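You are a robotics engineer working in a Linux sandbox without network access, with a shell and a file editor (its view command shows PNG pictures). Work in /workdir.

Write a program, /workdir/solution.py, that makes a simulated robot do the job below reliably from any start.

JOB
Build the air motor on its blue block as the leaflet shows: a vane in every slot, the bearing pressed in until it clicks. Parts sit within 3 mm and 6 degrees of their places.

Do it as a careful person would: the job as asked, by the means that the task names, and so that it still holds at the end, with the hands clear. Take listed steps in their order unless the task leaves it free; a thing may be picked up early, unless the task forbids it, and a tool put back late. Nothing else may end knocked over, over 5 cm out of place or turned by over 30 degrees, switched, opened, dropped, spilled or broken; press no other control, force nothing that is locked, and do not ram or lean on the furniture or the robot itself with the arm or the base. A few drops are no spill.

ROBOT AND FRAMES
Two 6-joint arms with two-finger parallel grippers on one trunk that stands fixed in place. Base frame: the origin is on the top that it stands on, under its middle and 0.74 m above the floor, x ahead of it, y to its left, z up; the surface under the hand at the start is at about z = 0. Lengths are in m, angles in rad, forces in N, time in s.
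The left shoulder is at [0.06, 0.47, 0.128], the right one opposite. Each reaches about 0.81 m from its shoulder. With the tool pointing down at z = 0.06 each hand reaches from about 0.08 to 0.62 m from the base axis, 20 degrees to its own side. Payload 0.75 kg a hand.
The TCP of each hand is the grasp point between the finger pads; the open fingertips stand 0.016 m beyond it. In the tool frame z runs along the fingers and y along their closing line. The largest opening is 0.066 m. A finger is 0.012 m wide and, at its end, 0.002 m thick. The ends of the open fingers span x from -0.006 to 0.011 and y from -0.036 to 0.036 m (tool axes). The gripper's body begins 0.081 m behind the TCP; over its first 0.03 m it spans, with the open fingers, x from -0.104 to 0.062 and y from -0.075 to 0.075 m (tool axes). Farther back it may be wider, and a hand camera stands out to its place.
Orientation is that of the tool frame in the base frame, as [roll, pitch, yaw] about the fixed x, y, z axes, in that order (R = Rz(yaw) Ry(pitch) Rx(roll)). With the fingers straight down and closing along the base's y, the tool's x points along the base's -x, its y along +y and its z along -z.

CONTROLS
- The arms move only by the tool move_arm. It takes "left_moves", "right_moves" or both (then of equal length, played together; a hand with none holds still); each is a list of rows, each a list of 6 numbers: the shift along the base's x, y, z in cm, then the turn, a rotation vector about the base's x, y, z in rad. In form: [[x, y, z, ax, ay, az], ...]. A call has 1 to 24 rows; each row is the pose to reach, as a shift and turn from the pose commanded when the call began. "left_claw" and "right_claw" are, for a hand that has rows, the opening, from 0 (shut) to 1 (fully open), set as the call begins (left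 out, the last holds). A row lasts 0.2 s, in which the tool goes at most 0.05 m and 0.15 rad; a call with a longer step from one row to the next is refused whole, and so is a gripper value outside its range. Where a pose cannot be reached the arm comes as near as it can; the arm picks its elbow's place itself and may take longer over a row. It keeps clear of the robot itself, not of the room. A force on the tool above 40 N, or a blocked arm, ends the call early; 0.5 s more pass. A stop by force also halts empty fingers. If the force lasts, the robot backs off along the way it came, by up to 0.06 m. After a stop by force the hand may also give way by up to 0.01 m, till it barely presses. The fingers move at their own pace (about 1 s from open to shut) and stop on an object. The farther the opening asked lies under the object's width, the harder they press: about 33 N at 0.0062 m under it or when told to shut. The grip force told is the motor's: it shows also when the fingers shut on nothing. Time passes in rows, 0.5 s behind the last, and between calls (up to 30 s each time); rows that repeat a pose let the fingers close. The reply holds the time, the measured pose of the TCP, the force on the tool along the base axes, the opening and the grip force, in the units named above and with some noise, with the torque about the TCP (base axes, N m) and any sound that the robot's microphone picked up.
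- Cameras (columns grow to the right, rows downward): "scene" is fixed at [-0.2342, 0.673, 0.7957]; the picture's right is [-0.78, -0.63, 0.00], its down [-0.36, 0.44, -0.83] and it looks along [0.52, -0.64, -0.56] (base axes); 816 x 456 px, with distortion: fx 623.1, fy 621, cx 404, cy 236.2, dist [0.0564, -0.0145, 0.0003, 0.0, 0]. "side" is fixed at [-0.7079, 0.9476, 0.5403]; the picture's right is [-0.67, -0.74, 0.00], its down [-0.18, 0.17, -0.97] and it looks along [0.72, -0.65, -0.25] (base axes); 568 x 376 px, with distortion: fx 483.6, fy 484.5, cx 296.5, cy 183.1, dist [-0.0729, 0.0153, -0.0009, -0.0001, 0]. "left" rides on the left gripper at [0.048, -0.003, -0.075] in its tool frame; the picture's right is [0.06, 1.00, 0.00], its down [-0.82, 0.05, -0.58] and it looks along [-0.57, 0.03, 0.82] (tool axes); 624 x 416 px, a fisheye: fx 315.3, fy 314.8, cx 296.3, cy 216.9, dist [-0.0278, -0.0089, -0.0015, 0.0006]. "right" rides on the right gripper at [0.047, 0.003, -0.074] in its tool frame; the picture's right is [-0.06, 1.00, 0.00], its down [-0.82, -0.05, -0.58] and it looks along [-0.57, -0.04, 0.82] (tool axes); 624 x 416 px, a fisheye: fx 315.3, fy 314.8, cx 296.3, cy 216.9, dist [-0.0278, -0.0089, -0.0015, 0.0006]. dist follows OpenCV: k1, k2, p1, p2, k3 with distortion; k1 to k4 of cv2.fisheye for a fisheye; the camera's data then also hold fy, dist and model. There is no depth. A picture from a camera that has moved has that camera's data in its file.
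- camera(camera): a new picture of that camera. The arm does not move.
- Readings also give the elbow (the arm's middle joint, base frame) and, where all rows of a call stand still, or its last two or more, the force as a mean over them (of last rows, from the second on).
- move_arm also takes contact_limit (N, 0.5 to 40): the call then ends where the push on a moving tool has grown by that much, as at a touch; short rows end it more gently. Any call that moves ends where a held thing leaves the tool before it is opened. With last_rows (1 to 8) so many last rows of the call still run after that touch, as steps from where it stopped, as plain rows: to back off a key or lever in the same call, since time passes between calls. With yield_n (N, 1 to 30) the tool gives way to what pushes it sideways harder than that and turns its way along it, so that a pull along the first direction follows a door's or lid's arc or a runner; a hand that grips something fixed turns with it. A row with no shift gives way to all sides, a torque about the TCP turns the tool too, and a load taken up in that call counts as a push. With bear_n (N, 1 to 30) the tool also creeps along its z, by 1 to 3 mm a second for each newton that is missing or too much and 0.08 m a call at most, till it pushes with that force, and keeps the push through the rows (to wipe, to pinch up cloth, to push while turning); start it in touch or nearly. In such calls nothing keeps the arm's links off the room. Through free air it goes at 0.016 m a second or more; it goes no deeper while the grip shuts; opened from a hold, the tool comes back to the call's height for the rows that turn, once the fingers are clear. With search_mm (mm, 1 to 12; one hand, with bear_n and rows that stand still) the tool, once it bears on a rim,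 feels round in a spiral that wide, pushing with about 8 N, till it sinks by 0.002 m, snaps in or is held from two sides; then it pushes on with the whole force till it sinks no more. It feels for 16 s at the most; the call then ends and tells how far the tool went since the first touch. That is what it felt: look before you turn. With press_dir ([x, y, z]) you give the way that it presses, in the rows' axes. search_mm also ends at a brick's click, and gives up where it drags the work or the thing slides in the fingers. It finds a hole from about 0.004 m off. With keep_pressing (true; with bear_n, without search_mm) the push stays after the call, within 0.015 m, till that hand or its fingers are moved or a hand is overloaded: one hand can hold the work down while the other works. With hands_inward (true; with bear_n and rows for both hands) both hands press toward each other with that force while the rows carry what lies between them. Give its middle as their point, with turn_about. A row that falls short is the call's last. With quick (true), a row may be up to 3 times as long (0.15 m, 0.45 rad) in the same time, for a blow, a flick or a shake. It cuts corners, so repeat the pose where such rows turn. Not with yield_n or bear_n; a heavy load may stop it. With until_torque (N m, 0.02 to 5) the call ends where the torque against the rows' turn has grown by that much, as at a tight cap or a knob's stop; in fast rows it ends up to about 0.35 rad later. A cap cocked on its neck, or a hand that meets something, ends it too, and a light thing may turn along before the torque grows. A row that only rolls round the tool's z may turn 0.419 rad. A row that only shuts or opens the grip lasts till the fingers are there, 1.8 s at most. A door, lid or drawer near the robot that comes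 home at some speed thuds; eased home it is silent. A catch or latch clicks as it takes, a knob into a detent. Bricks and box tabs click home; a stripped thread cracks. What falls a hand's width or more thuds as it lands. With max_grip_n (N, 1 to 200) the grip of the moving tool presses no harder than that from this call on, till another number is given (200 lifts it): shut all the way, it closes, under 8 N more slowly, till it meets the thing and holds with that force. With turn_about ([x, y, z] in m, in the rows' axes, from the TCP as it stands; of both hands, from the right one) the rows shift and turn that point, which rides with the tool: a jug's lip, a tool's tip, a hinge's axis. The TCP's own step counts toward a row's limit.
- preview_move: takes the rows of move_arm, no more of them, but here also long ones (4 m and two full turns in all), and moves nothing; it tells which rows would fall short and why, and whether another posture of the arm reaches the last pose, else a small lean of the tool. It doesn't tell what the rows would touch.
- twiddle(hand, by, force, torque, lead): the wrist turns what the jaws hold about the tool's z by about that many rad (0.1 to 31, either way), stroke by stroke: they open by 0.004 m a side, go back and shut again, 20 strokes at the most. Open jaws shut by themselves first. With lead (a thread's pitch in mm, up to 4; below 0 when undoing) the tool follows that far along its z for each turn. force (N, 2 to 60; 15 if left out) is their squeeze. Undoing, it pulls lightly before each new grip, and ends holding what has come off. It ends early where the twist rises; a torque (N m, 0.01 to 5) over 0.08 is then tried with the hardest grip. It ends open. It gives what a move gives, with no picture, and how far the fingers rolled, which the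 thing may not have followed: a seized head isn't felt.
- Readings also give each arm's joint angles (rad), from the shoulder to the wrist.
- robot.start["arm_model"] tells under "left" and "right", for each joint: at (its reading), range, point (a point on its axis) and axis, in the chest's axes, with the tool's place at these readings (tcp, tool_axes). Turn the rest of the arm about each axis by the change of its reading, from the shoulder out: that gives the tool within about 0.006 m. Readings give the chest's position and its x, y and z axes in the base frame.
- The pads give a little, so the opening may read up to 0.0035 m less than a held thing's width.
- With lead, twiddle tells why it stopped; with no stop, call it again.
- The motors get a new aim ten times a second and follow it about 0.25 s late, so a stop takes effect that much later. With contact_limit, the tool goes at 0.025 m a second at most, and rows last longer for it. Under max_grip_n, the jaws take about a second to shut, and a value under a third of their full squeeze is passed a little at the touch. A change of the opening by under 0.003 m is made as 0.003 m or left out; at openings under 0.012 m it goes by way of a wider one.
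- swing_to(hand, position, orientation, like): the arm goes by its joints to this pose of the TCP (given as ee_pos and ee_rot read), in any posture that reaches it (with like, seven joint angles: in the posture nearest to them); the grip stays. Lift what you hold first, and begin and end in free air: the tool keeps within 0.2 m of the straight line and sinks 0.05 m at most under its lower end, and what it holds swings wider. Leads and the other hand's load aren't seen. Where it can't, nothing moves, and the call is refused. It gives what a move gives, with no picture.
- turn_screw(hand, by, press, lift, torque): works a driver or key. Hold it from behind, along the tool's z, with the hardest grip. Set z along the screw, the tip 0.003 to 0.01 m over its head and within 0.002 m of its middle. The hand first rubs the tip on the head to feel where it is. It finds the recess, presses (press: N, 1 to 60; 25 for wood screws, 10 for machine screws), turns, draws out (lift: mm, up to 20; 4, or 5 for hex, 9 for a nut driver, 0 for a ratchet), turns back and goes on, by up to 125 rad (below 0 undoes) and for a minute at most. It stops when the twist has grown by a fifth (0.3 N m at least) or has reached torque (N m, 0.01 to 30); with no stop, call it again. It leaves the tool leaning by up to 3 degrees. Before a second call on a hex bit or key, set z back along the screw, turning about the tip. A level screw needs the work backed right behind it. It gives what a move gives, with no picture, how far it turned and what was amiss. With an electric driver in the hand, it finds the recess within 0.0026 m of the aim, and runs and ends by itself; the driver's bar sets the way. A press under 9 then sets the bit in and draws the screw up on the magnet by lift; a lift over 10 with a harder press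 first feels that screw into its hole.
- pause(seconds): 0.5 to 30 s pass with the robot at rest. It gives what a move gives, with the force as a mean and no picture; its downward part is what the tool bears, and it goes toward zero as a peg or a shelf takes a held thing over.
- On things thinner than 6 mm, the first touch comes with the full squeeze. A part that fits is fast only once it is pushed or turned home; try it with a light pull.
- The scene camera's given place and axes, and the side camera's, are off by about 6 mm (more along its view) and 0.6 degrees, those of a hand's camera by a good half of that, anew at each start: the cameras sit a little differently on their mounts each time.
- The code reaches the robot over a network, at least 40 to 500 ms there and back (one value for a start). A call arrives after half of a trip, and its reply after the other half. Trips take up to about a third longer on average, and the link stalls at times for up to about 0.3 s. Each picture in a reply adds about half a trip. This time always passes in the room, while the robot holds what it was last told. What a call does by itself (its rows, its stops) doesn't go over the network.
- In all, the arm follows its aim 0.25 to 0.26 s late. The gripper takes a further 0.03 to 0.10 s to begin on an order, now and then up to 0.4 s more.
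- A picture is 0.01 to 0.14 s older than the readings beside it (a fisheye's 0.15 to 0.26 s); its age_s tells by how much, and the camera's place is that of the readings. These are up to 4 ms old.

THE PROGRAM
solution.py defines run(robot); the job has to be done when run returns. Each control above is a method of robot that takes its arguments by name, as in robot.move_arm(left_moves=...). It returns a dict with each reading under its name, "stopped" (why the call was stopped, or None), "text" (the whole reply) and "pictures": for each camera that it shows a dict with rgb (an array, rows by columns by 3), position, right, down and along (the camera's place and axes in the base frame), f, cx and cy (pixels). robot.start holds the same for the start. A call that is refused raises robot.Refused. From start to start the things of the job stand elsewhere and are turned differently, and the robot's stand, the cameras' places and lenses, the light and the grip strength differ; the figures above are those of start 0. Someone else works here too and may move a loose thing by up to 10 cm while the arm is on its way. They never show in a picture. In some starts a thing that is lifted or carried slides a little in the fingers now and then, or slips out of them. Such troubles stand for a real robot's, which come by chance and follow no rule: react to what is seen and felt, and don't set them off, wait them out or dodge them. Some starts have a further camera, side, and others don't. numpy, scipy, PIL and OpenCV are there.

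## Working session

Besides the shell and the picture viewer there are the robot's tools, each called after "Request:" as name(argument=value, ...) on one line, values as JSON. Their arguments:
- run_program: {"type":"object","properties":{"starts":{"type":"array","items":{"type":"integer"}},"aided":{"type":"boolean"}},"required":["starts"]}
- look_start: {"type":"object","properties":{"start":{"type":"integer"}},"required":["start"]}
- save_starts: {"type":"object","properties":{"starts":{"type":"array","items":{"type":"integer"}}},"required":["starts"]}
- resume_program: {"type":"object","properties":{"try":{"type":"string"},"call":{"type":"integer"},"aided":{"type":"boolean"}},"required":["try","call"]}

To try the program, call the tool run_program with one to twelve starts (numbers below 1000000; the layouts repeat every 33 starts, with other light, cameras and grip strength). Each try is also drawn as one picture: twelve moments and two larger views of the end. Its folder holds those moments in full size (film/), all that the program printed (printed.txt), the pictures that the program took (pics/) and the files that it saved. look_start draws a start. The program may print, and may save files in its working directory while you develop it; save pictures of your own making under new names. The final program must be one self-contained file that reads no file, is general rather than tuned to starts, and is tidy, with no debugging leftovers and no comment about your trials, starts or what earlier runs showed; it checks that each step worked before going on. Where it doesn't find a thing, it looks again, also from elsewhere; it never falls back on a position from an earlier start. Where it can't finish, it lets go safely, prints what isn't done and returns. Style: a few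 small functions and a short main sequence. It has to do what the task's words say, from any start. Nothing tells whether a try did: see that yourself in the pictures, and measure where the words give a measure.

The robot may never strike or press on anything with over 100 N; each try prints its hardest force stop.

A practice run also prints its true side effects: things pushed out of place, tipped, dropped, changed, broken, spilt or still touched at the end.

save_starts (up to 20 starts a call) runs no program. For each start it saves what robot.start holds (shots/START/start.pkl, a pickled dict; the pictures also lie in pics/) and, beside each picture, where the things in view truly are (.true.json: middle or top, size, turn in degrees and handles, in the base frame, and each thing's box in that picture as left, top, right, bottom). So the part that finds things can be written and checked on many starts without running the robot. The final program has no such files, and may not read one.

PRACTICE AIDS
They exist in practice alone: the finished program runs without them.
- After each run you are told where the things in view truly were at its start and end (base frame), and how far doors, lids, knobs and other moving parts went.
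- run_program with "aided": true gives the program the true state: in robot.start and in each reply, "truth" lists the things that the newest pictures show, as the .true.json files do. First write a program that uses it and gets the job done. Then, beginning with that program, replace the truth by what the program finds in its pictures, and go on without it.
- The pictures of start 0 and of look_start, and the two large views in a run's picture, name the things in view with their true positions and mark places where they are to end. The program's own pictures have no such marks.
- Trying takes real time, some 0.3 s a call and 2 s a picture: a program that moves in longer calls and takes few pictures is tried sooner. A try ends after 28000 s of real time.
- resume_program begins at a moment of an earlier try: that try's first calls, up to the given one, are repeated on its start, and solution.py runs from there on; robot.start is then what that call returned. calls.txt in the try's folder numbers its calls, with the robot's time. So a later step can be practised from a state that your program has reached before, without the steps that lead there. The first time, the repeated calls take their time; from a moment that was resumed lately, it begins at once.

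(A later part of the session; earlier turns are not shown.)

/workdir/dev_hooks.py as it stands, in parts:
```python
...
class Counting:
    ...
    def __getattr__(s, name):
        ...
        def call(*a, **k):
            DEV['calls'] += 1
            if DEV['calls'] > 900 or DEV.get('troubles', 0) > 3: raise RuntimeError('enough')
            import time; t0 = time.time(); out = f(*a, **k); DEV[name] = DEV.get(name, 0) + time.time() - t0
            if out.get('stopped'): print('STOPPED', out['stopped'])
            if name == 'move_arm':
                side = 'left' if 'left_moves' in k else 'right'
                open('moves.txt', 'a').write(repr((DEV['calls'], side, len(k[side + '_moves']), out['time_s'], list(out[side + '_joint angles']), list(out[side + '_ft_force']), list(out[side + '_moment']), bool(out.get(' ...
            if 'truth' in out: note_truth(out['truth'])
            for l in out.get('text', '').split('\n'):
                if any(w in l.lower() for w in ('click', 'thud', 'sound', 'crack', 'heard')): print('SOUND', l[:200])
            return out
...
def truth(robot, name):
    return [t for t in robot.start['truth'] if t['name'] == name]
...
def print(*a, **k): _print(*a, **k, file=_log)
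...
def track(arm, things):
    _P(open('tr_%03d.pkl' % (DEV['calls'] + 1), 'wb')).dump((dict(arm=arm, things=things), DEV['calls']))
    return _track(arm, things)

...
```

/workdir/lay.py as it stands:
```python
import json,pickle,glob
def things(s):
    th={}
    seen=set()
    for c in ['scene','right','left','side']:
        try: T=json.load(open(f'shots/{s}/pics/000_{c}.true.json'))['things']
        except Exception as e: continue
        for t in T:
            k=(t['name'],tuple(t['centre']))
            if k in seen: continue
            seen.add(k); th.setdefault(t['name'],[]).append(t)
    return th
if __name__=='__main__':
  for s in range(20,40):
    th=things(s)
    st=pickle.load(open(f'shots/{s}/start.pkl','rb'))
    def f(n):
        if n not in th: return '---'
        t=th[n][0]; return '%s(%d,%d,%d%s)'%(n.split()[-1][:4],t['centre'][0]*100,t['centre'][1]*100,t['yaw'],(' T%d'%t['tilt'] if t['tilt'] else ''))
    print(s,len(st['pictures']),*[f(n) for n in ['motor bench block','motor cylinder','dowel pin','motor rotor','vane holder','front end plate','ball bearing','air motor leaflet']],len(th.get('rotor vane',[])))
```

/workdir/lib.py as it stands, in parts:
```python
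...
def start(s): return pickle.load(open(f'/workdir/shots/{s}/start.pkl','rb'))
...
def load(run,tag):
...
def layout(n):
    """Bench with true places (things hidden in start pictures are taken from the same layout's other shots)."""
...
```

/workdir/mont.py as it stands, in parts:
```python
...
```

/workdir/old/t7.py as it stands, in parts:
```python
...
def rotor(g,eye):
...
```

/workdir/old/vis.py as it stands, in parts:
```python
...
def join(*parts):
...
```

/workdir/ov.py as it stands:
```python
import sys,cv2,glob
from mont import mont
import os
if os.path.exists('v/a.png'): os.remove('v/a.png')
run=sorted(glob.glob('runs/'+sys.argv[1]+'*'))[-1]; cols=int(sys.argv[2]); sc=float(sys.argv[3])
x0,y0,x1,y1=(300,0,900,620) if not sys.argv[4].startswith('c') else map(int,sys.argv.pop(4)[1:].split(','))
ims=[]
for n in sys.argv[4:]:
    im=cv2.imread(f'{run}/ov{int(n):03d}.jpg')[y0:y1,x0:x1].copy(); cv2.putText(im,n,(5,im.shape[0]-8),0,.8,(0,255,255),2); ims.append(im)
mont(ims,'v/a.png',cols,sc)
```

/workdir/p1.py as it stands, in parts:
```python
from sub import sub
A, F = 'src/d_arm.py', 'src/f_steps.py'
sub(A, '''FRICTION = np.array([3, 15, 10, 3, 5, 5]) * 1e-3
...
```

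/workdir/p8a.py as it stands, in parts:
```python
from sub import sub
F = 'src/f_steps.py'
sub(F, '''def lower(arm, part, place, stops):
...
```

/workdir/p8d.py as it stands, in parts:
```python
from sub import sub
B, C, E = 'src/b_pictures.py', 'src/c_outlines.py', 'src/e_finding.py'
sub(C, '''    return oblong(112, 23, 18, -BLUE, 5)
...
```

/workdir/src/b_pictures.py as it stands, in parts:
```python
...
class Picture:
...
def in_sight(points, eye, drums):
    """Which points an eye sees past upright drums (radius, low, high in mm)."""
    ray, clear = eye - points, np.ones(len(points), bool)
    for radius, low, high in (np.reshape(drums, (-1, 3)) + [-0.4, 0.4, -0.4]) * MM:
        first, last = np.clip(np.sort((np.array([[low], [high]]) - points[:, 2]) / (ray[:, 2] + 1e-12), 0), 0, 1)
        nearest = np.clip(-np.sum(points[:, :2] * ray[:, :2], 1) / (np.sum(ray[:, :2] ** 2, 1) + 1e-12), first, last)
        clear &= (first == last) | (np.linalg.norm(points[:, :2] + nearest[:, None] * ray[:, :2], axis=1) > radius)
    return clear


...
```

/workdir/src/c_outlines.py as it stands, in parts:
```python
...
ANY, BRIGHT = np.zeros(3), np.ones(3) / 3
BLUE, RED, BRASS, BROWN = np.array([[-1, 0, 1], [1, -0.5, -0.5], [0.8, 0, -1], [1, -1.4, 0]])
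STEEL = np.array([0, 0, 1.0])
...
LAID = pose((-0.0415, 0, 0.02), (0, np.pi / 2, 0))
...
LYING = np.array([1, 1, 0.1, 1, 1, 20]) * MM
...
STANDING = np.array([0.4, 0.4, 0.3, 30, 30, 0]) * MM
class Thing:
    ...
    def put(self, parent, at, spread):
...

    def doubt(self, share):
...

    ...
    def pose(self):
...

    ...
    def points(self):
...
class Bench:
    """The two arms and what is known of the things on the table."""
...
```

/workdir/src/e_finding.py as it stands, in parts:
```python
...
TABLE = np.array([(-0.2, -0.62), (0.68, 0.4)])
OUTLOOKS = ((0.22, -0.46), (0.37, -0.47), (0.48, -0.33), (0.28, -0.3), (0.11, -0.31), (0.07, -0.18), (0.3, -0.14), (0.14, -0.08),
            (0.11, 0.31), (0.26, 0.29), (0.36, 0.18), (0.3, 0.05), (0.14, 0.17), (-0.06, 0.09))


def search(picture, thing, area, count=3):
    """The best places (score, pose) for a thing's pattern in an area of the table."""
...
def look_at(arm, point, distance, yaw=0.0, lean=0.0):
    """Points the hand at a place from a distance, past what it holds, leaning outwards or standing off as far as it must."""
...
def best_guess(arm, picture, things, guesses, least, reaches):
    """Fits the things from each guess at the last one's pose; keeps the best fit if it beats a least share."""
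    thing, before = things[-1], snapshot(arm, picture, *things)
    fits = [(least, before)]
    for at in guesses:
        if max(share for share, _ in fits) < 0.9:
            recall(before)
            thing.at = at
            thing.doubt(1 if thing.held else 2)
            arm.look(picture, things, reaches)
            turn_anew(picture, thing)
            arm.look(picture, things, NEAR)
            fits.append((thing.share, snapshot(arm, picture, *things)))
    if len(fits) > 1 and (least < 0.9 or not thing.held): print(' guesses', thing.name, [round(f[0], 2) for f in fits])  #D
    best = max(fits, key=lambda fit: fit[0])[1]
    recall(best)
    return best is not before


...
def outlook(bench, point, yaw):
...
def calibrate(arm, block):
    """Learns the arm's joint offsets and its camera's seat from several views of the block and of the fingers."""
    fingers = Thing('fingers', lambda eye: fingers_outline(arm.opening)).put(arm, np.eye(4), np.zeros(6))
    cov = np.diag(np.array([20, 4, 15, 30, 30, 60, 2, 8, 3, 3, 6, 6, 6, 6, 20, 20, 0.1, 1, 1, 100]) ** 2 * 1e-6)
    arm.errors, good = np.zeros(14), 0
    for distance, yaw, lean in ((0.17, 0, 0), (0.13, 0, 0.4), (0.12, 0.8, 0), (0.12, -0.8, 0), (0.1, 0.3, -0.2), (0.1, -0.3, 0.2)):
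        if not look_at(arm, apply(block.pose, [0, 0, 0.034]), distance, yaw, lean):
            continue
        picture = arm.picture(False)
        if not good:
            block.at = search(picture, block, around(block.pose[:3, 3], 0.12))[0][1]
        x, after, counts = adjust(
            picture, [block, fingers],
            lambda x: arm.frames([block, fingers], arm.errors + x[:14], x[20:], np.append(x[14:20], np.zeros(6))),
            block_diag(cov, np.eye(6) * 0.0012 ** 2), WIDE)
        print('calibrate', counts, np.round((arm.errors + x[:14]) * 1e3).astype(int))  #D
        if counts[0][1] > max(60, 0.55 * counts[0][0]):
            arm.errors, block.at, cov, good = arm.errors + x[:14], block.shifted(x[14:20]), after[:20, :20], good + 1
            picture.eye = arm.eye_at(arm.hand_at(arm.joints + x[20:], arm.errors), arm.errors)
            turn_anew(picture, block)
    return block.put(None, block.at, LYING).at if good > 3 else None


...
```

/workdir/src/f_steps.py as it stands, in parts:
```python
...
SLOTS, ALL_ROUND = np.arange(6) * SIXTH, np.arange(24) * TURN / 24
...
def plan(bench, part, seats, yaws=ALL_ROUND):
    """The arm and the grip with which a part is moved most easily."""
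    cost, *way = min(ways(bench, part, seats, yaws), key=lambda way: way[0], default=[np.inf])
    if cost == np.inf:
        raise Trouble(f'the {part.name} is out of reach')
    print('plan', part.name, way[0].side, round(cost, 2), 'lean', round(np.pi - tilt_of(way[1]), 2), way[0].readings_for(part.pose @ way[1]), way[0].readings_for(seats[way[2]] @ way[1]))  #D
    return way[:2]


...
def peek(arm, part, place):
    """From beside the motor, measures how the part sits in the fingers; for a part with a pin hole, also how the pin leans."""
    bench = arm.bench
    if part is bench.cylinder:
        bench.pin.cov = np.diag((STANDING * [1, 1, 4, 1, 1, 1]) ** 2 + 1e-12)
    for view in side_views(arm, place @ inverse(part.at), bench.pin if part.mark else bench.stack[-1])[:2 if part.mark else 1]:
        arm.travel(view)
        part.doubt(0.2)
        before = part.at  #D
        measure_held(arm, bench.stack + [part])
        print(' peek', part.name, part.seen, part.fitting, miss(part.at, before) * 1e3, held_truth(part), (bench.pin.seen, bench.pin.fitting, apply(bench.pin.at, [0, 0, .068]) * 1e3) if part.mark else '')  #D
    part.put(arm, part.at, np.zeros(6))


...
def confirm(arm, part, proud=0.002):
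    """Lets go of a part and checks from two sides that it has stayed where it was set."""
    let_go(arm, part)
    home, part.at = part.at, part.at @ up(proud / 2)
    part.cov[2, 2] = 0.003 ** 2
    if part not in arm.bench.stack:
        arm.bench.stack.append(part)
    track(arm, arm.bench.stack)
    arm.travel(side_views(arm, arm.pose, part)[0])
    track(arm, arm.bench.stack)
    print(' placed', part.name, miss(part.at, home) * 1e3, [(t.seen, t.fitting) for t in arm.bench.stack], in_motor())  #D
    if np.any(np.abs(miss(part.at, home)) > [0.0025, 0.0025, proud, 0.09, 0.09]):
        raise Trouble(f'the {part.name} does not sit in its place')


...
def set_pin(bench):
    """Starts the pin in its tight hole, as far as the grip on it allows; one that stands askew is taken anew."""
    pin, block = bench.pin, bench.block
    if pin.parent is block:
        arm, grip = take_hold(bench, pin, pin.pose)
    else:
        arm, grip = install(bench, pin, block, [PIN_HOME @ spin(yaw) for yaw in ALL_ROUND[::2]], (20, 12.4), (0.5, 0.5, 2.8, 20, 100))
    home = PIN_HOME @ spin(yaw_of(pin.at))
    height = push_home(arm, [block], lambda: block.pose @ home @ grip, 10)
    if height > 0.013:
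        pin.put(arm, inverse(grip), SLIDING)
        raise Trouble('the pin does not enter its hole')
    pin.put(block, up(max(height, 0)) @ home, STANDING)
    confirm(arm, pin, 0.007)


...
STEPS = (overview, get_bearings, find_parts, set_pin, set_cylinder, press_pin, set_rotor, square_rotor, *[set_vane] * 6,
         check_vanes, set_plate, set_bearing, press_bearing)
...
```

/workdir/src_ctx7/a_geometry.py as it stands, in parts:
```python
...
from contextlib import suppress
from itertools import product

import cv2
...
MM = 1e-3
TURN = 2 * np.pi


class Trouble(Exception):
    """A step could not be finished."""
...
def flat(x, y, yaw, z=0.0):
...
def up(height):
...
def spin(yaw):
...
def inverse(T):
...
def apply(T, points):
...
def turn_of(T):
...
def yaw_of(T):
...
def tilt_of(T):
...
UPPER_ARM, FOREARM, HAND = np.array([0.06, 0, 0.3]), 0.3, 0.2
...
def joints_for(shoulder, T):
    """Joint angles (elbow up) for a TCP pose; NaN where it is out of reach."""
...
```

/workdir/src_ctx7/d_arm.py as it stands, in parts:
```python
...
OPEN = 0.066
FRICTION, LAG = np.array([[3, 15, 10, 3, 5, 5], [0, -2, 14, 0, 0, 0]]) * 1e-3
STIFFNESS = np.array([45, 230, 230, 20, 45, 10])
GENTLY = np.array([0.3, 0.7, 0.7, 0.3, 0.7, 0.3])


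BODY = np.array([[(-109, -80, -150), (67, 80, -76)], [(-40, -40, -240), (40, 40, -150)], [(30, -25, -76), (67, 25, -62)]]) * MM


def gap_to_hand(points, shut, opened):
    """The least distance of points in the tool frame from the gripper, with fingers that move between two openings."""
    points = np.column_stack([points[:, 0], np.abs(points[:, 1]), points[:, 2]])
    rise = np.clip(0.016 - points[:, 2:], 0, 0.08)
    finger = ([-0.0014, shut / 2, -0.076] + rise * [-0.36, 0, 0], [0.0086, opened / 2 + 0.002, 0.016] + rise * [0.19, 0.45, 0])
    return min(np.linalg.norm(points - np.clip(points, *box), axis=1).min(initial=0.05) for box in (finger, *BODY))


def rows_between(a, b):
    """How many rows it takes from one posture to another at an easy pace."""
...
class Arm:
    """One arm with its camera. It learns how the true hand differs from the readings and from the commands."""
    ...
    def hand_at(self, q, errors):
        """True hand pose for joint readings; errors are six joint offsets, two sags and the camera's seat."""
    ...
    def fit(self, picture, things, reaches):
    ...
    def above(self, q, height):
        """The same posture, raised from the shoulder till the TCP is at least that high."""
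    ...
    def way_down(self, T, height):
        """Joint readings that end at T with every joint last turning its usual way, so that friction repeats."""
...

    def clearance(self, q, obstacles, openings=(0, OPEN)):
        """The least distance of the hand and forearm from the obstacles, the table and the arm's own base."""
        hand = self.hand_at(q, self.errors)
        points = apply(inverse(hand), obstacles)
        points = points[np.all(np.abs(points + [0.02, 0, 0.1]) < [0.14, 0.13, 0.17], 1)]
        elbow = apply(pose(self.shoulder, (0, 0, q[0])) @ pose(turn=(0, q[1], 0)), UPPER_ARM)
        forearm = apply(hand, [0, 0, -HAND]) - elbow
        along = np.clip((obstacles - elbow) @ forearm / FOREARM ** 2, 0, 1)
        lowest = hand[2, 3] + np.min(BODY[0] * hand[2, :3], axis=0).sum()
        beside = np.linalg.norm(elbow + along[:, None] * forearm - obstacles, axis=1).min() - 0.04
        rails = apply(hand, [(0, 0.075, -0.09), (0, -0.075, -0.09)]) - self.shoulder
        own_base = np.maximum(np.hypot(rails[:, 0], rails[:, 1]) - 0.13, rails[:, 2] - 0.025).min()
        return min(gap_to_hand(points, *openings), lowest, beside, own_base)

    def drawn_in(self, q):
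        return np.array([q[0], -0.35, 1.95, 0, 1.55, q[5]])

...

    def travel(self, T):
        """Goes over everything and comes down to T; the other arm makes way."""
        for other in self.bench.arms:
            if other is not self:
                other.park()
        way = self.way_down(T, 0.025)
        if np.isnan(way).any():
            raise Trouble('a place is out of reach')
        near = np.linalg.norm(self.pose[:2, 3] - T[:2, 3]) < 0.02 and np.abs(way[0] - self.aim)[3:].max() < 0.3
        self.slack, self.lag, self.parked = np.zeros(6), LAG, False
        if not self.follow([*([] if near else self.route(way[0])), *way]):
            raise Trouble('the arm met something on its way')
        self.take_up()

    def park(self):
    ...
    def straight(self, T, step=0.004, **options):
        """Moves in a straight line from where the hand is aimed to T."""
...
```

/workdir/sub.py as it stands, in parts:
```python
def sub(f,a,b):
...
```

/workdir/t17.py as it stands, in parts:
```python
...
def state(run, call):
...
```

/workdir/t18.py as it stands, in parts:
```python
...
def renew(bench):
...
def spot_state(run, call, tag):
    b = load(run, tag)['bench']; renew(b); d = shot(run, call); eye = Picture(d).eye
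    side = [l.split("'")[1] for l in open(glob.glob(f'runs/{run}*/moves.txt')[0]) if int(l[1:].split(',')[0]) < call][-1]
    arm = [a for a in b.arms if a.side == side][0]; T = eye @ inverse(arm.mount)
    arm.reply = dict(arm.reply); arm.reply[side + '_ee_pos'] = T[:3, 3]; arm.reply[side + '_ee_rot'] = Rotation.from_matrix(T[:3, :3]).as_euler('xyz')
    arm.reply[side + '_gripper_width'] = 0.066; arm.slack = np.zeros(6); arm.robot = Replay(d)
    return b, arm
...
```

View /workdir/runs/047_start15/film.png

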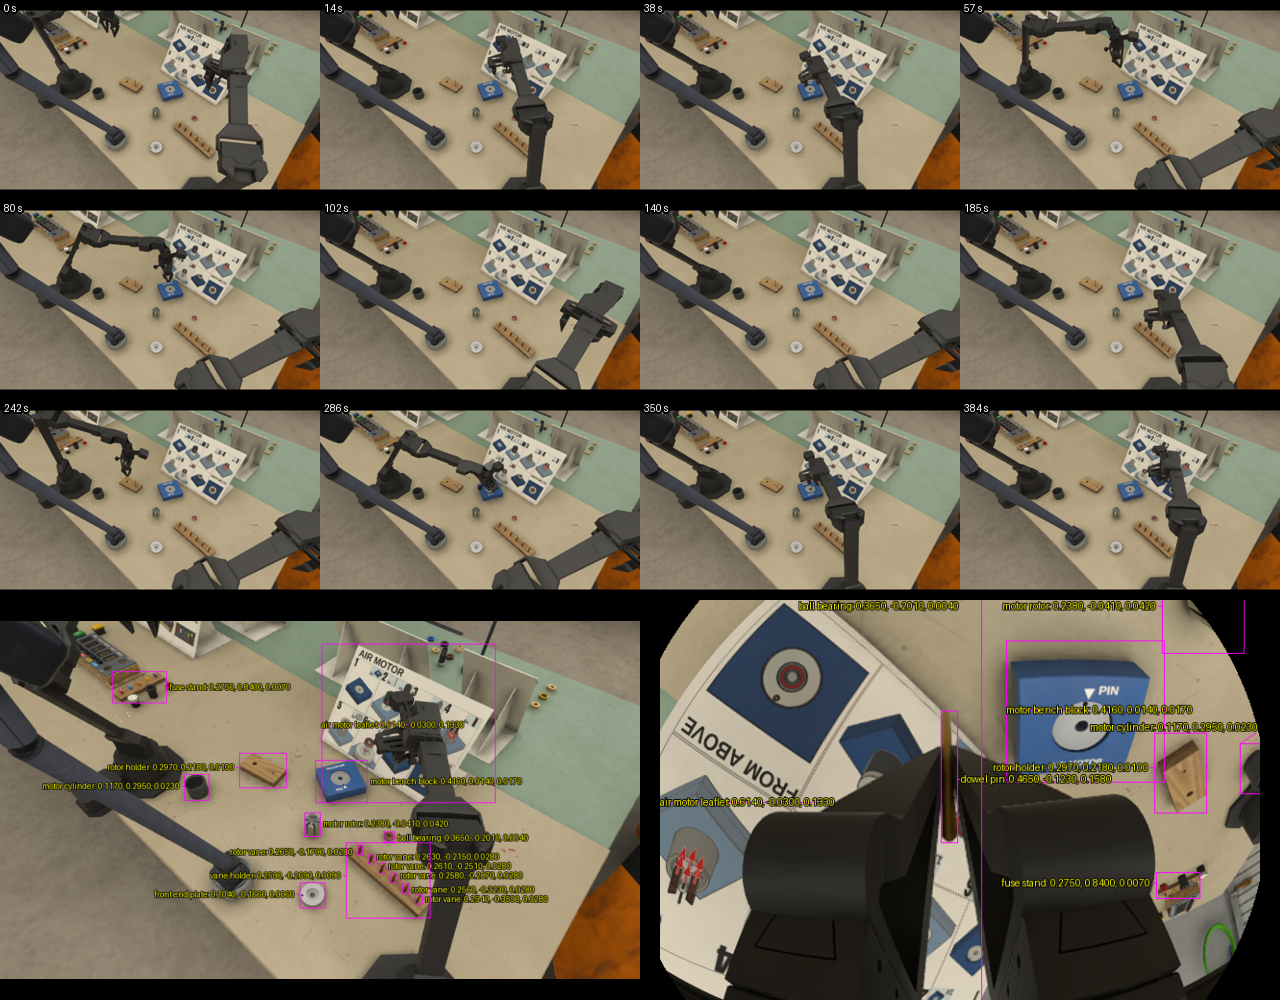

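View /workdir/runs/047_start4/film.png

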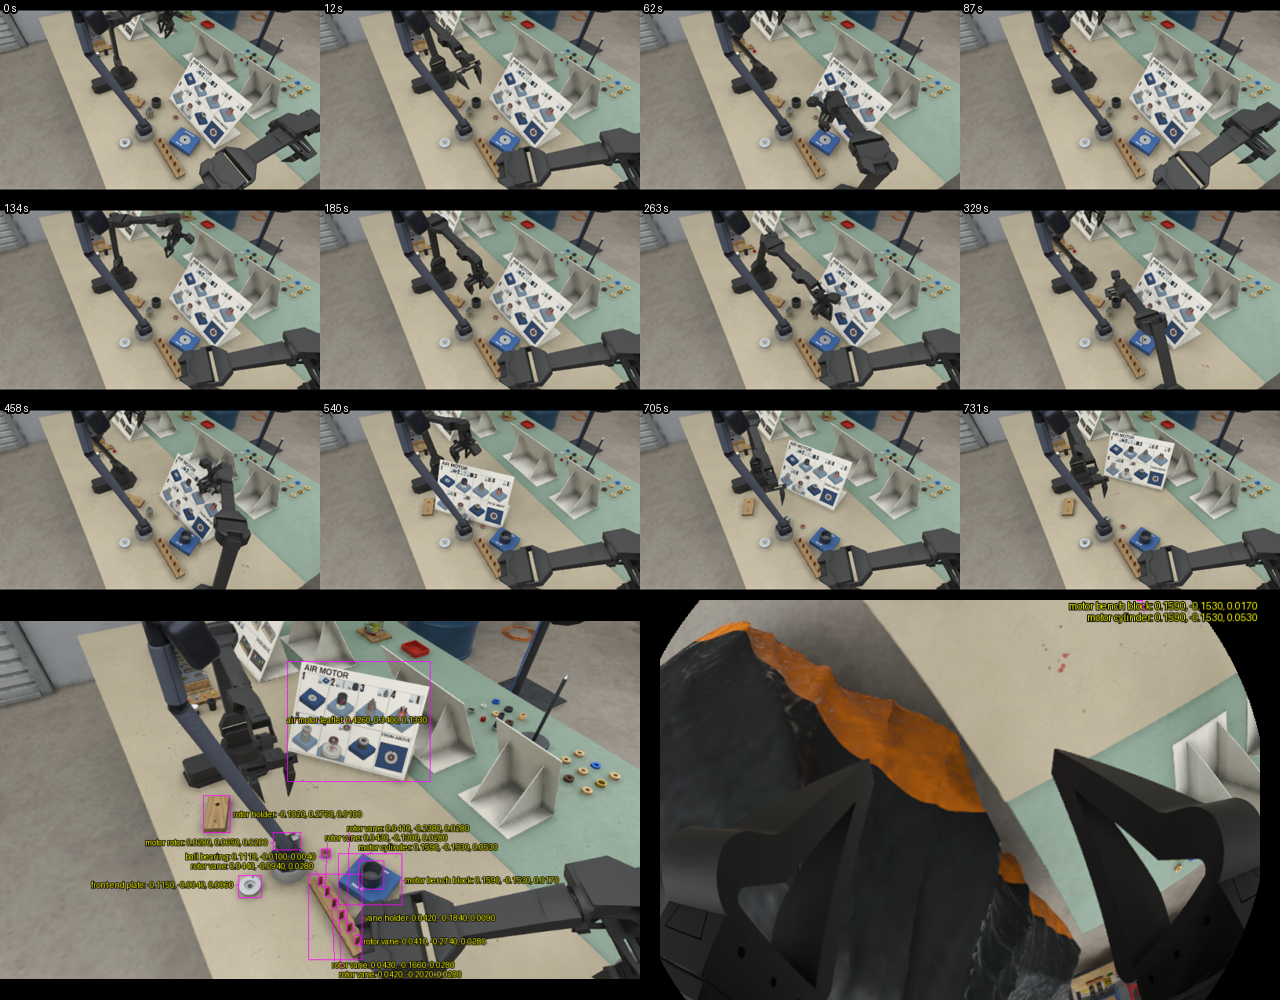

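```bash
cd /workdir && python ov.py 047_start15 3 0.72 c330,100,930,700 23 24 25 27 42 45; grep -n "^(24[6-9]\|^(25[0-3]" runs/047_start4/moves.txt | cut -c1-200; cat > t21.py <<'EOF'
from lib import *
b = load('047_start4', 's6')['bench']
arm = b.arms[0]
print('aim', arm.aim, 'leaflet', b.leaflet.pose[:2, 3], yaw_of(b.leaflet.pose))
seats = [b.block.pose @ flat(0, 0, yaw, 0.0203) for yaw in SLOTS]
a, grip = plan(b, b.rotor, seats)
T = up(0.03 + 0.012) @ b.rotor.pose @ grip
goal = a.way_down(T, 0.025)[0]
a.aim = np.array([-0.45, -0.5, 1.7, 0, 1.9, 0])
obstacles = b.obstacles()
for height in (0.2, 0.26, 0.33):
    for corners in ([a.aim, goal], [a.aim, a.drawn_in(a.aim), a.drawn_in(goal), goal]):
        way = [a.above(q, height) for p, r in zip(corners, corners[1:]) for q in np.linspace(p, r, 2 + rows_between(a.above(p, height), a.above(r, height)))]
        print(height, len(corners), np.round([1e3 * a.clearance(q, obstacles) for q in way]).astype(int))
EOF
python t21.py
```

```text
146:(246, 'left', 24, 442.8, [1.529, -0.295, 0.0, 2.225, 0.059, 0.752, 0.084], [0.5, 4.0, 1.4], [0.17, -0.04, 0.0], False)
147:(247, 'left', 5, 444.4, [1.515, -0.265, 0.0, 2.278, 0.044, 0.663, 0.065], [0.7, -1.4, 5.5], [0.28, 0.04, -0.01], False)
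148:(249, 'right', 2, 446.7, [-0.461, -0.492, 0.0, 1.679, 0.009, 1.904, -0.016], [1.7, -1.2, -5.4], [-0.08, -0.26, 0.03], False)
149:(250, 'left', 24, 452.2, [-0.454, -0.513, 0.0, 1.702, 0.005, 1.897, -0.007], [1.6, -1.5, -8.5], [0.08, -0.3, -0.07], False)
150:(251, 'right', 24, 457.7, [0.93, 0.304, 0.0, 1.244, 0.216, 1.351, -0.709], [-6.4, -12.3, -2.1], [-0.28, 0.11, 0.04], False)
151:(252, 'right', 17, 460.6, [1.381, 0.403, 0.0, 1.093, 0.276, 1.129, -0.972], [2.9, 14.3, 8.8], [-0.48, -0.11, 0.13], True)
aim [ 1.35 -0.08  1.95 -0.06  1.25  0.63] leaflet [ 0.35 -0.04] -1.5399999999999996
0.2 2 [50 50 50 50 50 50 50 50 50 50 50 50 50 50 45 25  3  0  0  0  4 13 20 25 31 41 50 50 50 50 31  8]
0.2 4 [50 50 50 50 50 50 50 50 50 50 50 50 50 50 50 50 50 50 50 50 50 50 50 50 50 50 50 50 50 50 50 50 50 32 12  0  0  0  0  0  0  8]
0.26 2 [50 50 50 50 50 50 50 50 50 50 50 50 50 50 36 14  0  0  0  9 21 34 48 50 50 50 50 50 37 11  0]
0.26 4 [50 50 50 50 50 50 50 50 50 50 50 50 50 50 50 50 50 50 50 50 50 50 50 50 50 50 50 50 50 50 50 50 46 26  9  0  0  0  0  0  0]
0.33 2 [50 50 50 50 50 50 50 50 50 50 50 50 50 50 50 50 50 50 50 50 50 50 50 50 50 50 43 14  0  0]
0.33 4 [50 50 50 50 50 50 50 50 50 50 50 50 50 50 50 50 50 50 50 50 50 50 50 50 50 50 50 50 50 50 50 50 50 50 50 50 33 15  2  0  0  0  0]
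```

View /workdir/v/a.png

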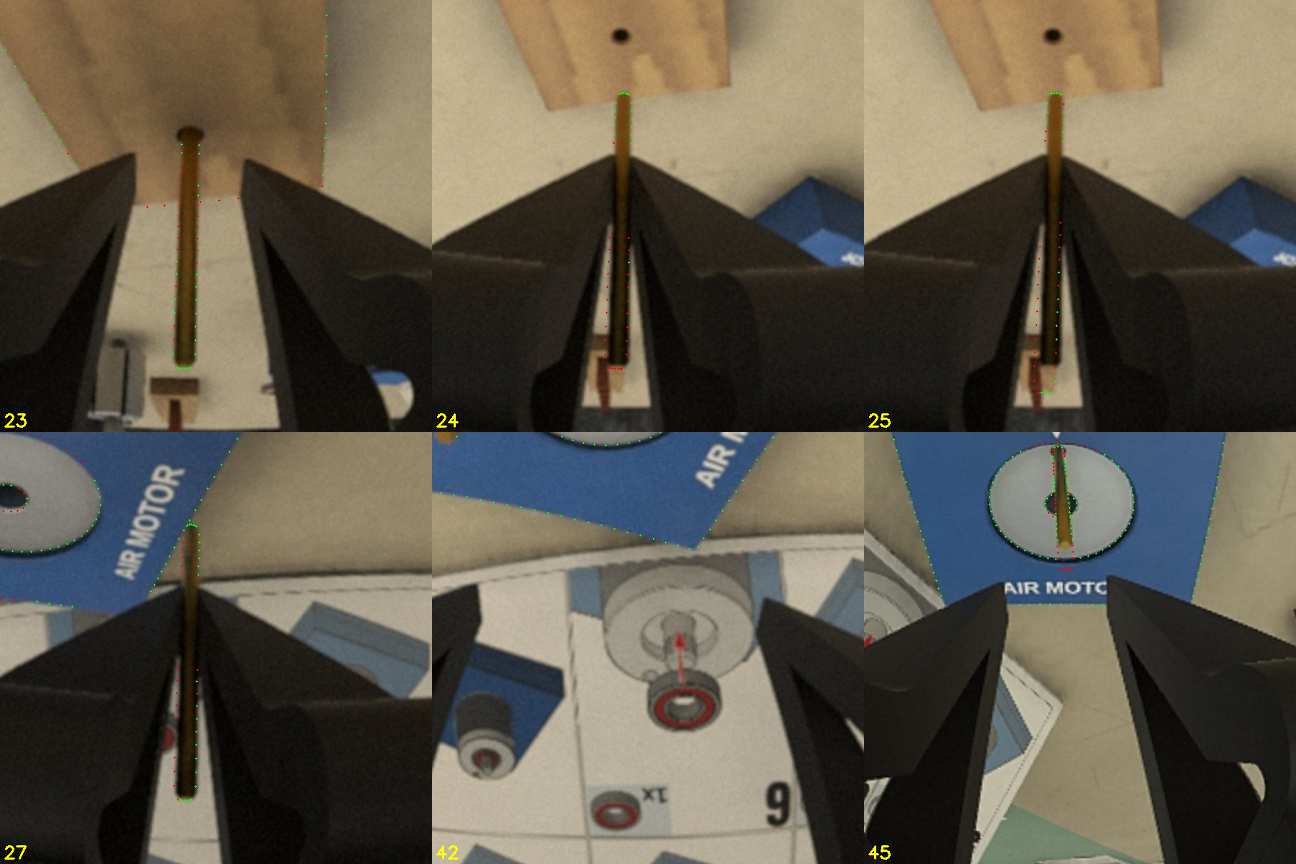

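```bash
cd /workdir && cat > t22.py <<'EOF'
from t18 import *
import copy
cases = []
for run in ('045_start1', '046_start7', '047_start15', '047_start4', '043_start1', '041', '042'):
    for d in sorted(glob.glob(f'runs/{run}*')):
        run = d[5:]
        for f in sorted(glob.glob(d + '/tr_*.pkl')):
            call = int(f[-7:-4])
            if call > 215: break
            try: arm, things = state(run, call)
            except Exception as e: continue
            pin = arm.bench.pin
            if pin in things and (pin.held or pin.parent is not arm.bench.block or arm.bench.cylinder.parent is not arm.bench.block):
                cases.append((run, call, 'held' if pin.held else 'stand' if pin.parent is not arm.bench.block else 'block'))
print(len(cases))
table = {}
W = dict(brass=[0.8, 0, -1], any=[0, 0, 0], mid=[0.5, -0.2, -1.1], mid2=[0.6, 0, -1.2], blue=[0.3, -0.3, -1.2])
for name, w in W.items():
    lib.BRASS[:] = w
    for run, call, kind in cases:
        arm, things = state(run, call); renew(arm.bench); pin = arm.bench.pin
        if pin.held: pin.doubt(0.5)
        try: track(arm, things)
        except Trouble: pass
        table.setdefault((run, kind), {}).setdefault(name, []).append((pin.seen, pin.fitting))
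print(list(W))
for key, t in table.items():
    print(key, len(t['brass']), [int(100 * np.sum(v, 0)[1] / max(np.sum(v, 0)[0], 1)) for v in t.values()])
EOF
python t22.py
```

```text
110
['brass', 'any', 'mid', 'mid2', 'blue']
('045_start1', 'stand') 3 [88, 86, 89, 88, 89]
('045_start1', 'held') 6 [96, 95, 95, 95, 92]
('045_start1', 'block') 20 [90, 81, 89, 89, 87]
('046_start7', 'stand') 3 [97, 82, 98, 99, 98]
('046_start7', 'held') 7 [97, 89, 94, 96, 92]
('046_start7', 'block') 8 [88, 83, 84, 86, 84]
('047_start15', 'stand') 3 [85, 94, 97, 97, 94]
('047_start15', 'held') 6 [64, 90, 91, 88, 90]
('047_start15', 'block') 6 [75, 71, 70, 75, 65]
('047_start4', 'stand') 3 [97, 94, 97, 97, 97]
('047_start4', 'held') 8 [94, 97, 84, 92, 83]
('047_start4', 'block') 4 [83, 89, 86, 83, 87]
('043_start1', 'stand') 3 [92, 92, 94, 94, 94]
('043_start1', 'held') 5 [98, 97, 95, 97, 92]
('043_start1', 'block') 10 [96, 94, 93, 94, 91]
('041_start19', 'stand') 4 [17, 25, 21, 22, 27]
('041_start19', 'held') 6 [15, 30, 19, 18, 22]
('041_start19', 'block') 5 [3, 13, 9, 9, 10]
```

```bash
cd /workdir && cat > p8e.py <<'EOF'
from sub import sub
B, C, D, E, F = 'src/b_pictures.py', 'src/c_outlines.py', 'src/d_arm.py', 'src/e_finding.py', 'src/f_steps.py'
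sub(C, "[0.8, 0, -1], [1, -1.4, 0]", "[0.6, 0, -1.2], [1, -1.4, 0]")
sub(F, "        bench.pin.cov = np.diag((STANDING * [1, 1, 4, 1, 1, 1]) ** 2 + 1e-12)\n", "        bench.pin.put(bench.block, bench.pin.at, STANDING)\n")
sub(F, "    part.cov[2, 2] = 0.003 ** 2\n", "    part.cov[2, 2] += min(proud, 0.003) ** 2\n")
sub(F, "[0.0025, 0.0025, proud, 0.09, 0.09]", "[0.0025, 0.0025, max(proud, 0.002), 0.09, 0.09]")
sub(F, "confirm(arm, pin, 0.007)", "confirm(arm, pin, 0)")
sub(D, '''def gap_to_hand(points, shut, opened):
    """The least distance of points in the tool frame from the gripper, with fingers that move between two openings."""''',
'''def gap_to_hand(points, shut, opened, load):
    """The least distance of points in the tool frame from a load's boxes and the gripper, which moves between two openings."""''')
sub(D, "for box in (finger, *BODY))", "for box in (finger, *BODY, *load))")
sub(D, "GENTLY = np.array([0.3, 0.7, 0.7, 0.3, 0.7, 0.3])\n\n\n", "GENTLY = np.array([0.3, 0.7, 0.7, 0.3, 0.7, 0.3])\nCRUISING = np.arange(0.2, 0.36, 0.03)\n")
sub(D, "    def clearance(self, q, obstacles, openings=(0, OPEN)):", "    def clearance(self, q, obstacles, openings=(0, OPEN), load=()):")
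sub(D, "np.abs(points + [0.02, 0, 0.1]) < [0.14, 0.13, 0.17]", "np.abs(points + [0.02, 0, 0.07]) < [0.14, 0.13, 0.2]")
sub(D, "gap_to_hand(points, *openings)", "gap_to_hand(points, *openings, load)")
s = open(D).read()
a, b = s.index('    def drawn_in(self, q):'), s.index('    def travel(self, T):')
s = s[:a] + '''    def path(self, *corners):
        """Postures a row apart, at the lowest cruising height."""
        corners = [self.above(q, CRUISING[0]) for q in corners]
        return [self.above(q, CRUISING[0]) for a, b in zip(corners, corners[1:]) for q in np.linspace(a, b, 2 + rows_between(a, b))]

    def lifted(self, path, room):
        """A path raised where that gives more room, by one cruising height a step at most; with its cost in front."""
        grid = [[self.above(q, height) for height in CRUISING] for q in path]
        costs = np.maximum(4 - 100 * np.array([list(map(room, column)) for column in grid]), 0) ** 3 + CRUISING / 2
        costs[[0, -1]] = np.cumsum(costs[[0, -1]], 1)
        ways = [(0, [])] * len(CRUISING)
        for column, extra in zip(grid, costs):
            best = [min(ways[max(k - 1, 0):k + 2], key=first) for k in range(len(ways))]
            ways = [(cost + more, way + [q]) for (cost, way), more, q in zip(best, extra, column)]
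        return min(ways, key=first)

    def route(self, goal):
        """A way to a posture that keeps clear, swung round at full reach or with the hand drawn in."""
        load = [apply(inverse(self.pose), part.points) for part in self.bench.carried if part.parent is self]
        room = partial(self.clearance, obstacles=self.bench.obstacles(), load=[(points.min(0), points.max(0)) for points in load])
        direct, drawn_in = self.path(self.aim, goal), [np.array([q[0], -0.35, 1.95, 0, 1.55, q[5]]) for q in (self.aim, goal)]
        if min(map(room, direct)) > 0.035:
            return direct
        return min(self.lifted(direct, room), self.lifted(self.path(self.aim, *drawn_in, goal), room), key=first)[1]

''' + s[b:]
open(D, 'w').write(s)
sub('src/a_geometry.py', "from itertools import product\n", "from functools import partial\nfrom itertools import product\nfrom operator import itemgetter\n")
sub('src/a_geometry.py', "TURN = 2 * np.pi\n", "TURN = 2 * np.pi\nfirst = itemgetter(0)\n")
sub(B, "        first, last = np.clip(np.sort((np.array([[low], [high]]) - points[:, 2]) / (ray[:, 2] + 1e-12), 0), 0, 1)\n        nearest = np.clip(-np.sum(points[:, :2] * ray[:, :2], 1) / (np.sum(ray[:, :2] ** 2, 1) + 1e-12), first, last)\n        clear &= (first == last)",
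       "        enters, leaves = np.clip(np.sort((np.array([[low], [high]]) - points[:, 2]) / (ray[:, 2] + 1e-12), 0), 0, 1)\n        nearest = np.clip(-np.sum(points[:, :2] * ray[:, :2], 1) / (np.sum(ray[:, :2] ** 2, 1) + 1e-12), enters, leaves)\n        clear &= (enters == leaves)")
sub(E, "max(fits, key=lambda fit: fit[0])", "max(fits, key=first)")
sub(F, "key=lambda way: way[0], default", "key=first, default")
EOF
PYTHONPATH=. python p8e.py; cat lay.py; cat t11.py; nproc; python - <<'EOF'
from lib import *
for n in range(33):
    b=layout(n); print(n, [t.name for t in b.things if not t.known and t.name!='vane'], b.rotor.truth['tilt'] if b.rotor.known else None, end=' | ')
EOF
```

```text
import json,pickle,glob
def things(s):
    th={}
    seen=set()
    for c in ['scene','right','left','side']:
        try: T=json.load(open(f'shots/{s}/pics/000_{c}.true.json'))['things']
        except Exception as e: continue
        for t in T:
            k=(t['name'],tuple(t['centre']))
            if k in seen: continue
            seen.add(k); th.setdefault(t['name'],[]).append(t)
    return th
if __name__=='__main__':
  for s in range(20,40):
    th=things(s)
    st=pickle.load(open(f'shots/{s}/start.pkl','rb'))
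    def f(n):
        if n not in th: return '---'
        t=th[n][0]; return '%s(%d,%d,%d%s)'%(n.split()[-1][:4],t['centre'][0]*100,t['centre'][1]*100,t['yaw'],(' T%d'%t['tilt'] if t['tilt'] else ''))
    print(s,len(st['pictures']),*[f(n) for n in ['motor bench block','motor cylinder','dowel pin','motor rotor','vane holder','front end plate','ball bearing','air motor leaflet']],len(th.get('rotor vane',[])))
from lib import *
import lib,time,sys
from multiprocessing import Pool
def short(b,part,seats,yaws=ALL_ROUND):
    if not part.known: return '%s ?'%part.name[:3],0
    c,*w=min(ways(b,part,seats,yaws),key=lambda w:w[0],default=[np.inf])
    if c==np.inf: return '%s XXX'%part.name[:3].upper(),None
    arm,g,i=w
    q=[arm.readings_for(up(h)@T@g)[2] for T,h in ((part.pose,.04),(seats[i],.06))]
    return '%s %s%.2f c%.1f e%.1f/%.1f'%(part.name[:3],arm.side[0],np.pi-tilt_of(g),c,*q),i
def one(n):
    t0=time.time(); b=layout(n); B=b.block.pose; out=[]
    for part,homes in ((b.pin,[pose((0,.0247,.0277))@spin(a) for a in ALL_ROUND[::2]]),(b.cylinder,[up(.031)]),(b.rotor,[flat(0,0,k*TURN/6,.02) for k in range(6)])):
        s,i=short(b,part,[B@h for h in homes]); out.append(s); part.put(b.block,homes[i or 0],LYING)
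    vs=[]
    for v in b.vanes:
        s,i=short(b,v,[up(.032)@b.rotor.pose@s for s in VANE_HOMES],yaws=(0,np.pi)); vs.append(s.split()[1]+s.split()[-1][:4] if v in b.vanes[::5] or i is None else '')
        v.put(b.rotor,VANE_HOMES[0],LYING)
    out.append('van '+' '.join(filter(None,vs)))
    for part,homes in ((b.plate,[up(.076)]),(b.bearing,[flat(0,0,a,.088) for a in ALL_ROUND[::2]])):
        s,i=short(b,part,[B@h for h in homes]); out.append(s); part.put(b.block,homes[i or 0],LYING)
    return '%d '%n+'|'.join(out)
if __name__=='__main__':
    for l in Pool().imap(one,map(int,sys.argv[1:])): print(l,flush=True)
2
0 [] 0 | 1 ['leaflet'] 90 | 2 ['leaflet'] 0 | 3 [] 0 | 4 ['leaflet', 'vane holder'] 0 | 5 [] 0 | 6 [] 90 | 7 ['leaflet'] 0 | 8 ['leaflet'] 0 | 9 [] 0 | 10 [] 0 | 11 ['leaflet'] 0 | 12 [] 0 | 13 [] 0 | 14 [] 0 | 15 ['leaflet'] 0 | 16 [] 0 | 17 [] 0 | 18 ['leaflet'] 0 | 19 [] 0 | 20 [] 0 | 21 ['leaflet'] 0 | 22 [] 0 | 23 [] 0 | 24 [] 0 | 25 [] 0 | 26 ['leaflet'] 0 | 27 [] 0 | 28 [] 0 | 29 [] 0 | 30 [] 0 | 31 ['leaflet'] 0 | 32 ['leaflet'] 0 | 
```

```bash
cd /workdir && cat > dry.py <<'EOF'
"""dry.py N..: the whole job with an ideal robot and ideal sight; reports the least room to leaflet / pole / parts."""
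import sys, time, traceback
from multiprocessing import Pool
import lib
from lib import *
class Ideal:
    Refused = ValueError
    def __init__(s, n):
        s.start = start(n); s.state = dict(s.start); s.rows = 0; s.calls = 0; s.worst = {}; s.step = ''
    def move_arm(s, **k):
        side = 'left' if 'left_moves' in k else 'right'; arm = [a for a in s.bench.arms if a.side == side][0]
        T0 = arm.command; s.state = dict(s.state); s.calls += 1; last = T0
        b = s.bench; groups = dict(leaflet=b.leaflet.points, pole=b.obstacles(*b.things))
        if s.travelling: groups['parts'] = np.vstack([t.points for t in b.things if t.known and not t.held and t is not b.leaflet])
        load = [apply(inverse(arm.pose), p.points) for p in b.carried if p.parent is arm]; load = [(p.min(0), p.max(0)) for p in load]
        for row in k[side + '_moves']:
            T = pose(T0[:3, 3] + np.array(row[:3]) / 100); T[:3, :3] = pose(turn=row[3:])[:3, :3] @ T0[:3, :3]; s.rows += 1
            if np.linalg.norm((T - last)[:3, 3]) > 0.05 or np.linalg.norm(turn_of(T @ inverse(last))) > 0.15: s.worst['long'] = (0, s.step)
            last = T; q = joints_for(arm.shoulder, T)
            for name, pts in groups.items():
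                if name == 'parts' and T[2, 3] < s.floor: continue
                hand = arm.hand_at(q, arm.errors); P = apply(inverse(hand), pts)
                elbow = apply(pose(arm.shoulder, (0, 0, q[0])) @ pose(turn=(0, q[1], 0)), UPPER_ARM); fore = apply(hand, [0, 0, -HAND]) - elbow
                along = np.clip((pts - elbow) @ fore / FOREARM ** 2, 0, 1)
                r = min(gap_to_hand(P, arm.opening, arm.opening, load), np.linalg.norm(elbow + along[:, None] * fore - pts, axis=1).min() - 0.04)
                if r < s.worst.get(name, (1,))[0]: s.worst[name] = (r, s.step + '/' + side[0] + '/z%d' % (T[2, 3] * 100))
        s.state[side + '_ee_pos'], s.state[side + '_ee_rot'] = T[:3, 3], Rotation.from_matrix(T[:3, :3]).as_euler('xyz')
        if side + '_claw' in k: s.state[side + '_gripper_width'] = k[side + '_claw'] * OPEN
        s.state.update(stopped=None, heard='snap'); return s.state
def bench_for(n, robot):
    L = layout(n); b = Bench(robot); robot.bench = b
    for t, l in zip(b.things[:8], L.things): t.put(None, l.at, LYING)
    if n % 33 == 4: b.holder.put(None, flat(0.042, -0.184, np.radians(-91)), LYING)
    if not b.leaflet.known:
        scene = Picture(robot.start['pictures']['scene'])
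        off = b.block.at[:3, 3] - search(scene, b.block, TABLE)[0][1][:3, 3]
        b.leaflet.put(None, pose(np.clip(off, -0.03, 0.03)) @ search(scene, b.leaflet, TABLE)[0][1], LYING)
    if L.rotor.truth['tilt'] > 45:
        b.rotor.fallen.put(None, L.rotor.at @ spin(-np.pi / 2), LYING); b.rotor.put(b.rotor.fallen, LAID, np.zeros(6))
    return b
def track(arm, things):
    for t in things: t.found = True
def calibrate(arm, block):
    n = sum(look_at(arm, apply(block.pose, [0, 0, 0.034]), *v) for v in lib.VIEWS)
    if n < 5: NOTES.append('cal%d' % n)
    return block.at
def survey(bench, things):
    views = [outlook(bench, np.array([x, y, 0]), 0) for x, y in OUTLOOKS]
    if not all(views): NOTES.append('views%d' % sum(map(len, views)))
    if things: raise Trouble('lost ' + things[0].name)
def push_home(arm, things, goal, most):
    arm.straight(goal()); return 0.0
def vane_ends(arm):
    for yaw in (None, 0.9, -0.9):
        if yaw is None or look_at(arm, apply(arm.bench.rotor.pose, [0, 0, 0.056]), 0.09, yaw): yield np.full(6, 0.02)
_travel, _plan, _turn = Arm.travel, lib.plan, lib.turn_rotor
def travel(self, T):
    self.robot.travelling, self.robot.floor = True, T[2, 3] + 0.02
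    try: _travel(self, T)
    finally: self.robot.travelling = False
def plan(bench, part, *a):
    arm, grip = _plan(bench, part, *a); NOTES.append('%s:%s%d' % (part.name[0], arm.side[0], round((np.pi - tilt_of(grip)) * 10))); return arm, grip
Arm.travel = travel; Arm.holds = lambda s, p: True
NOTES = []
vars(lib).update(track=track, calibrate=calibrate, survey=survey, push_home=push_home, vane_ends=vane_ends, plan=plan, spot=lambda *a: True, clear_view=lambda a: None,
                 check_held=lambda *a: None, measure_held=lambda arm, things, *a: track(arm, things), FRICTION=np.zeros(6), LAG=np.zeros(6))
def one(n):
    NOTES.clear(); t0 = time.time(); robot = Ideal(n); robot.travelling = False; b = bench_for(n, robot)
    try:
        for arm in b.arms: arm.park()
        for step in STEPS[1:]:
            robot.step = step.__name__; step(b)
        for arm in b.arms: arm.park()
    except Trouble as e: NOTES.append('TROUBLE %s %s' % (robot.step, e))
    except Exception: NOTES.append(traceback.format_exc())
    return '%d rows %d cpu %d ' % (n, robot.rows, time.time() - t0) + ' '.join('%s %d %s' % (k[:4], v[0] * 1e3, v[1]) for k, v in robot.worst.items() if v[0] < 0.02) + ' | ' + ' '.join(NOTES)
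if __name__ == '__main__':
    for l in Pool().imap(one, map(int, sys.argv[1:])): print(l, flush=True)
EOF
cat > p8f.py <<'EOF'
from sub import sub
E = 'src/e_finding.py'
sub(E, "    for distance, yaw, lean in ((0.17, 0, 0), (0.13, 0, 0.4), (0.12, 0.8, 0), (0.12, -0.8, 0), (0.1, 0.3, -0.2), (0.1, -0.3, 0.2)):\n        if not look_at(arm, apply(block.pose, [0, 0, 0.034]), distance, yaw, lean):",
 "    for view in VIEWS:\n        if not look_at(arm, apply(block.pose, [0, 0, 0.034]), *view):")
sub(E, "(0.14, 0.17), (-0.06, 0.09))\n", "(0.14, 0.17), (-0.06, 0.09))\nVIEWS = ((0.17, 0, 0), (0.13, 0, 0.4), (0.12, 0.8, 0), (0.12, -0.8, 0), (0.1, 0.3, -0.2), (0.1, -0.3, 0.2))\n")
EOF
PYTHONPATH=. python p8f.py; OMP_NUM_THREADS=1 OPENBLAS_NUM_THREADS=1 timeout 500 python dry.py 4 15
```

```text
4 rows 1297 cpu 6 pole 3 set_rotor/r/z20 part 17 set_cylinder/r/z16 | p:l6 c:r5 p:r0 r:r3 TROUBLE set_vane the vane is out of reach
15 rows 3187 cpu 10 part 9 set_vane/r/z16 | p:l5 c:l3 p:r5 r:l5 v:r5 v:r5 r:l5 v:r5 r:l5 v:r5 r:l5 v:r5 r:l5 v:r5 f:l6 b:r5 r:l5
```

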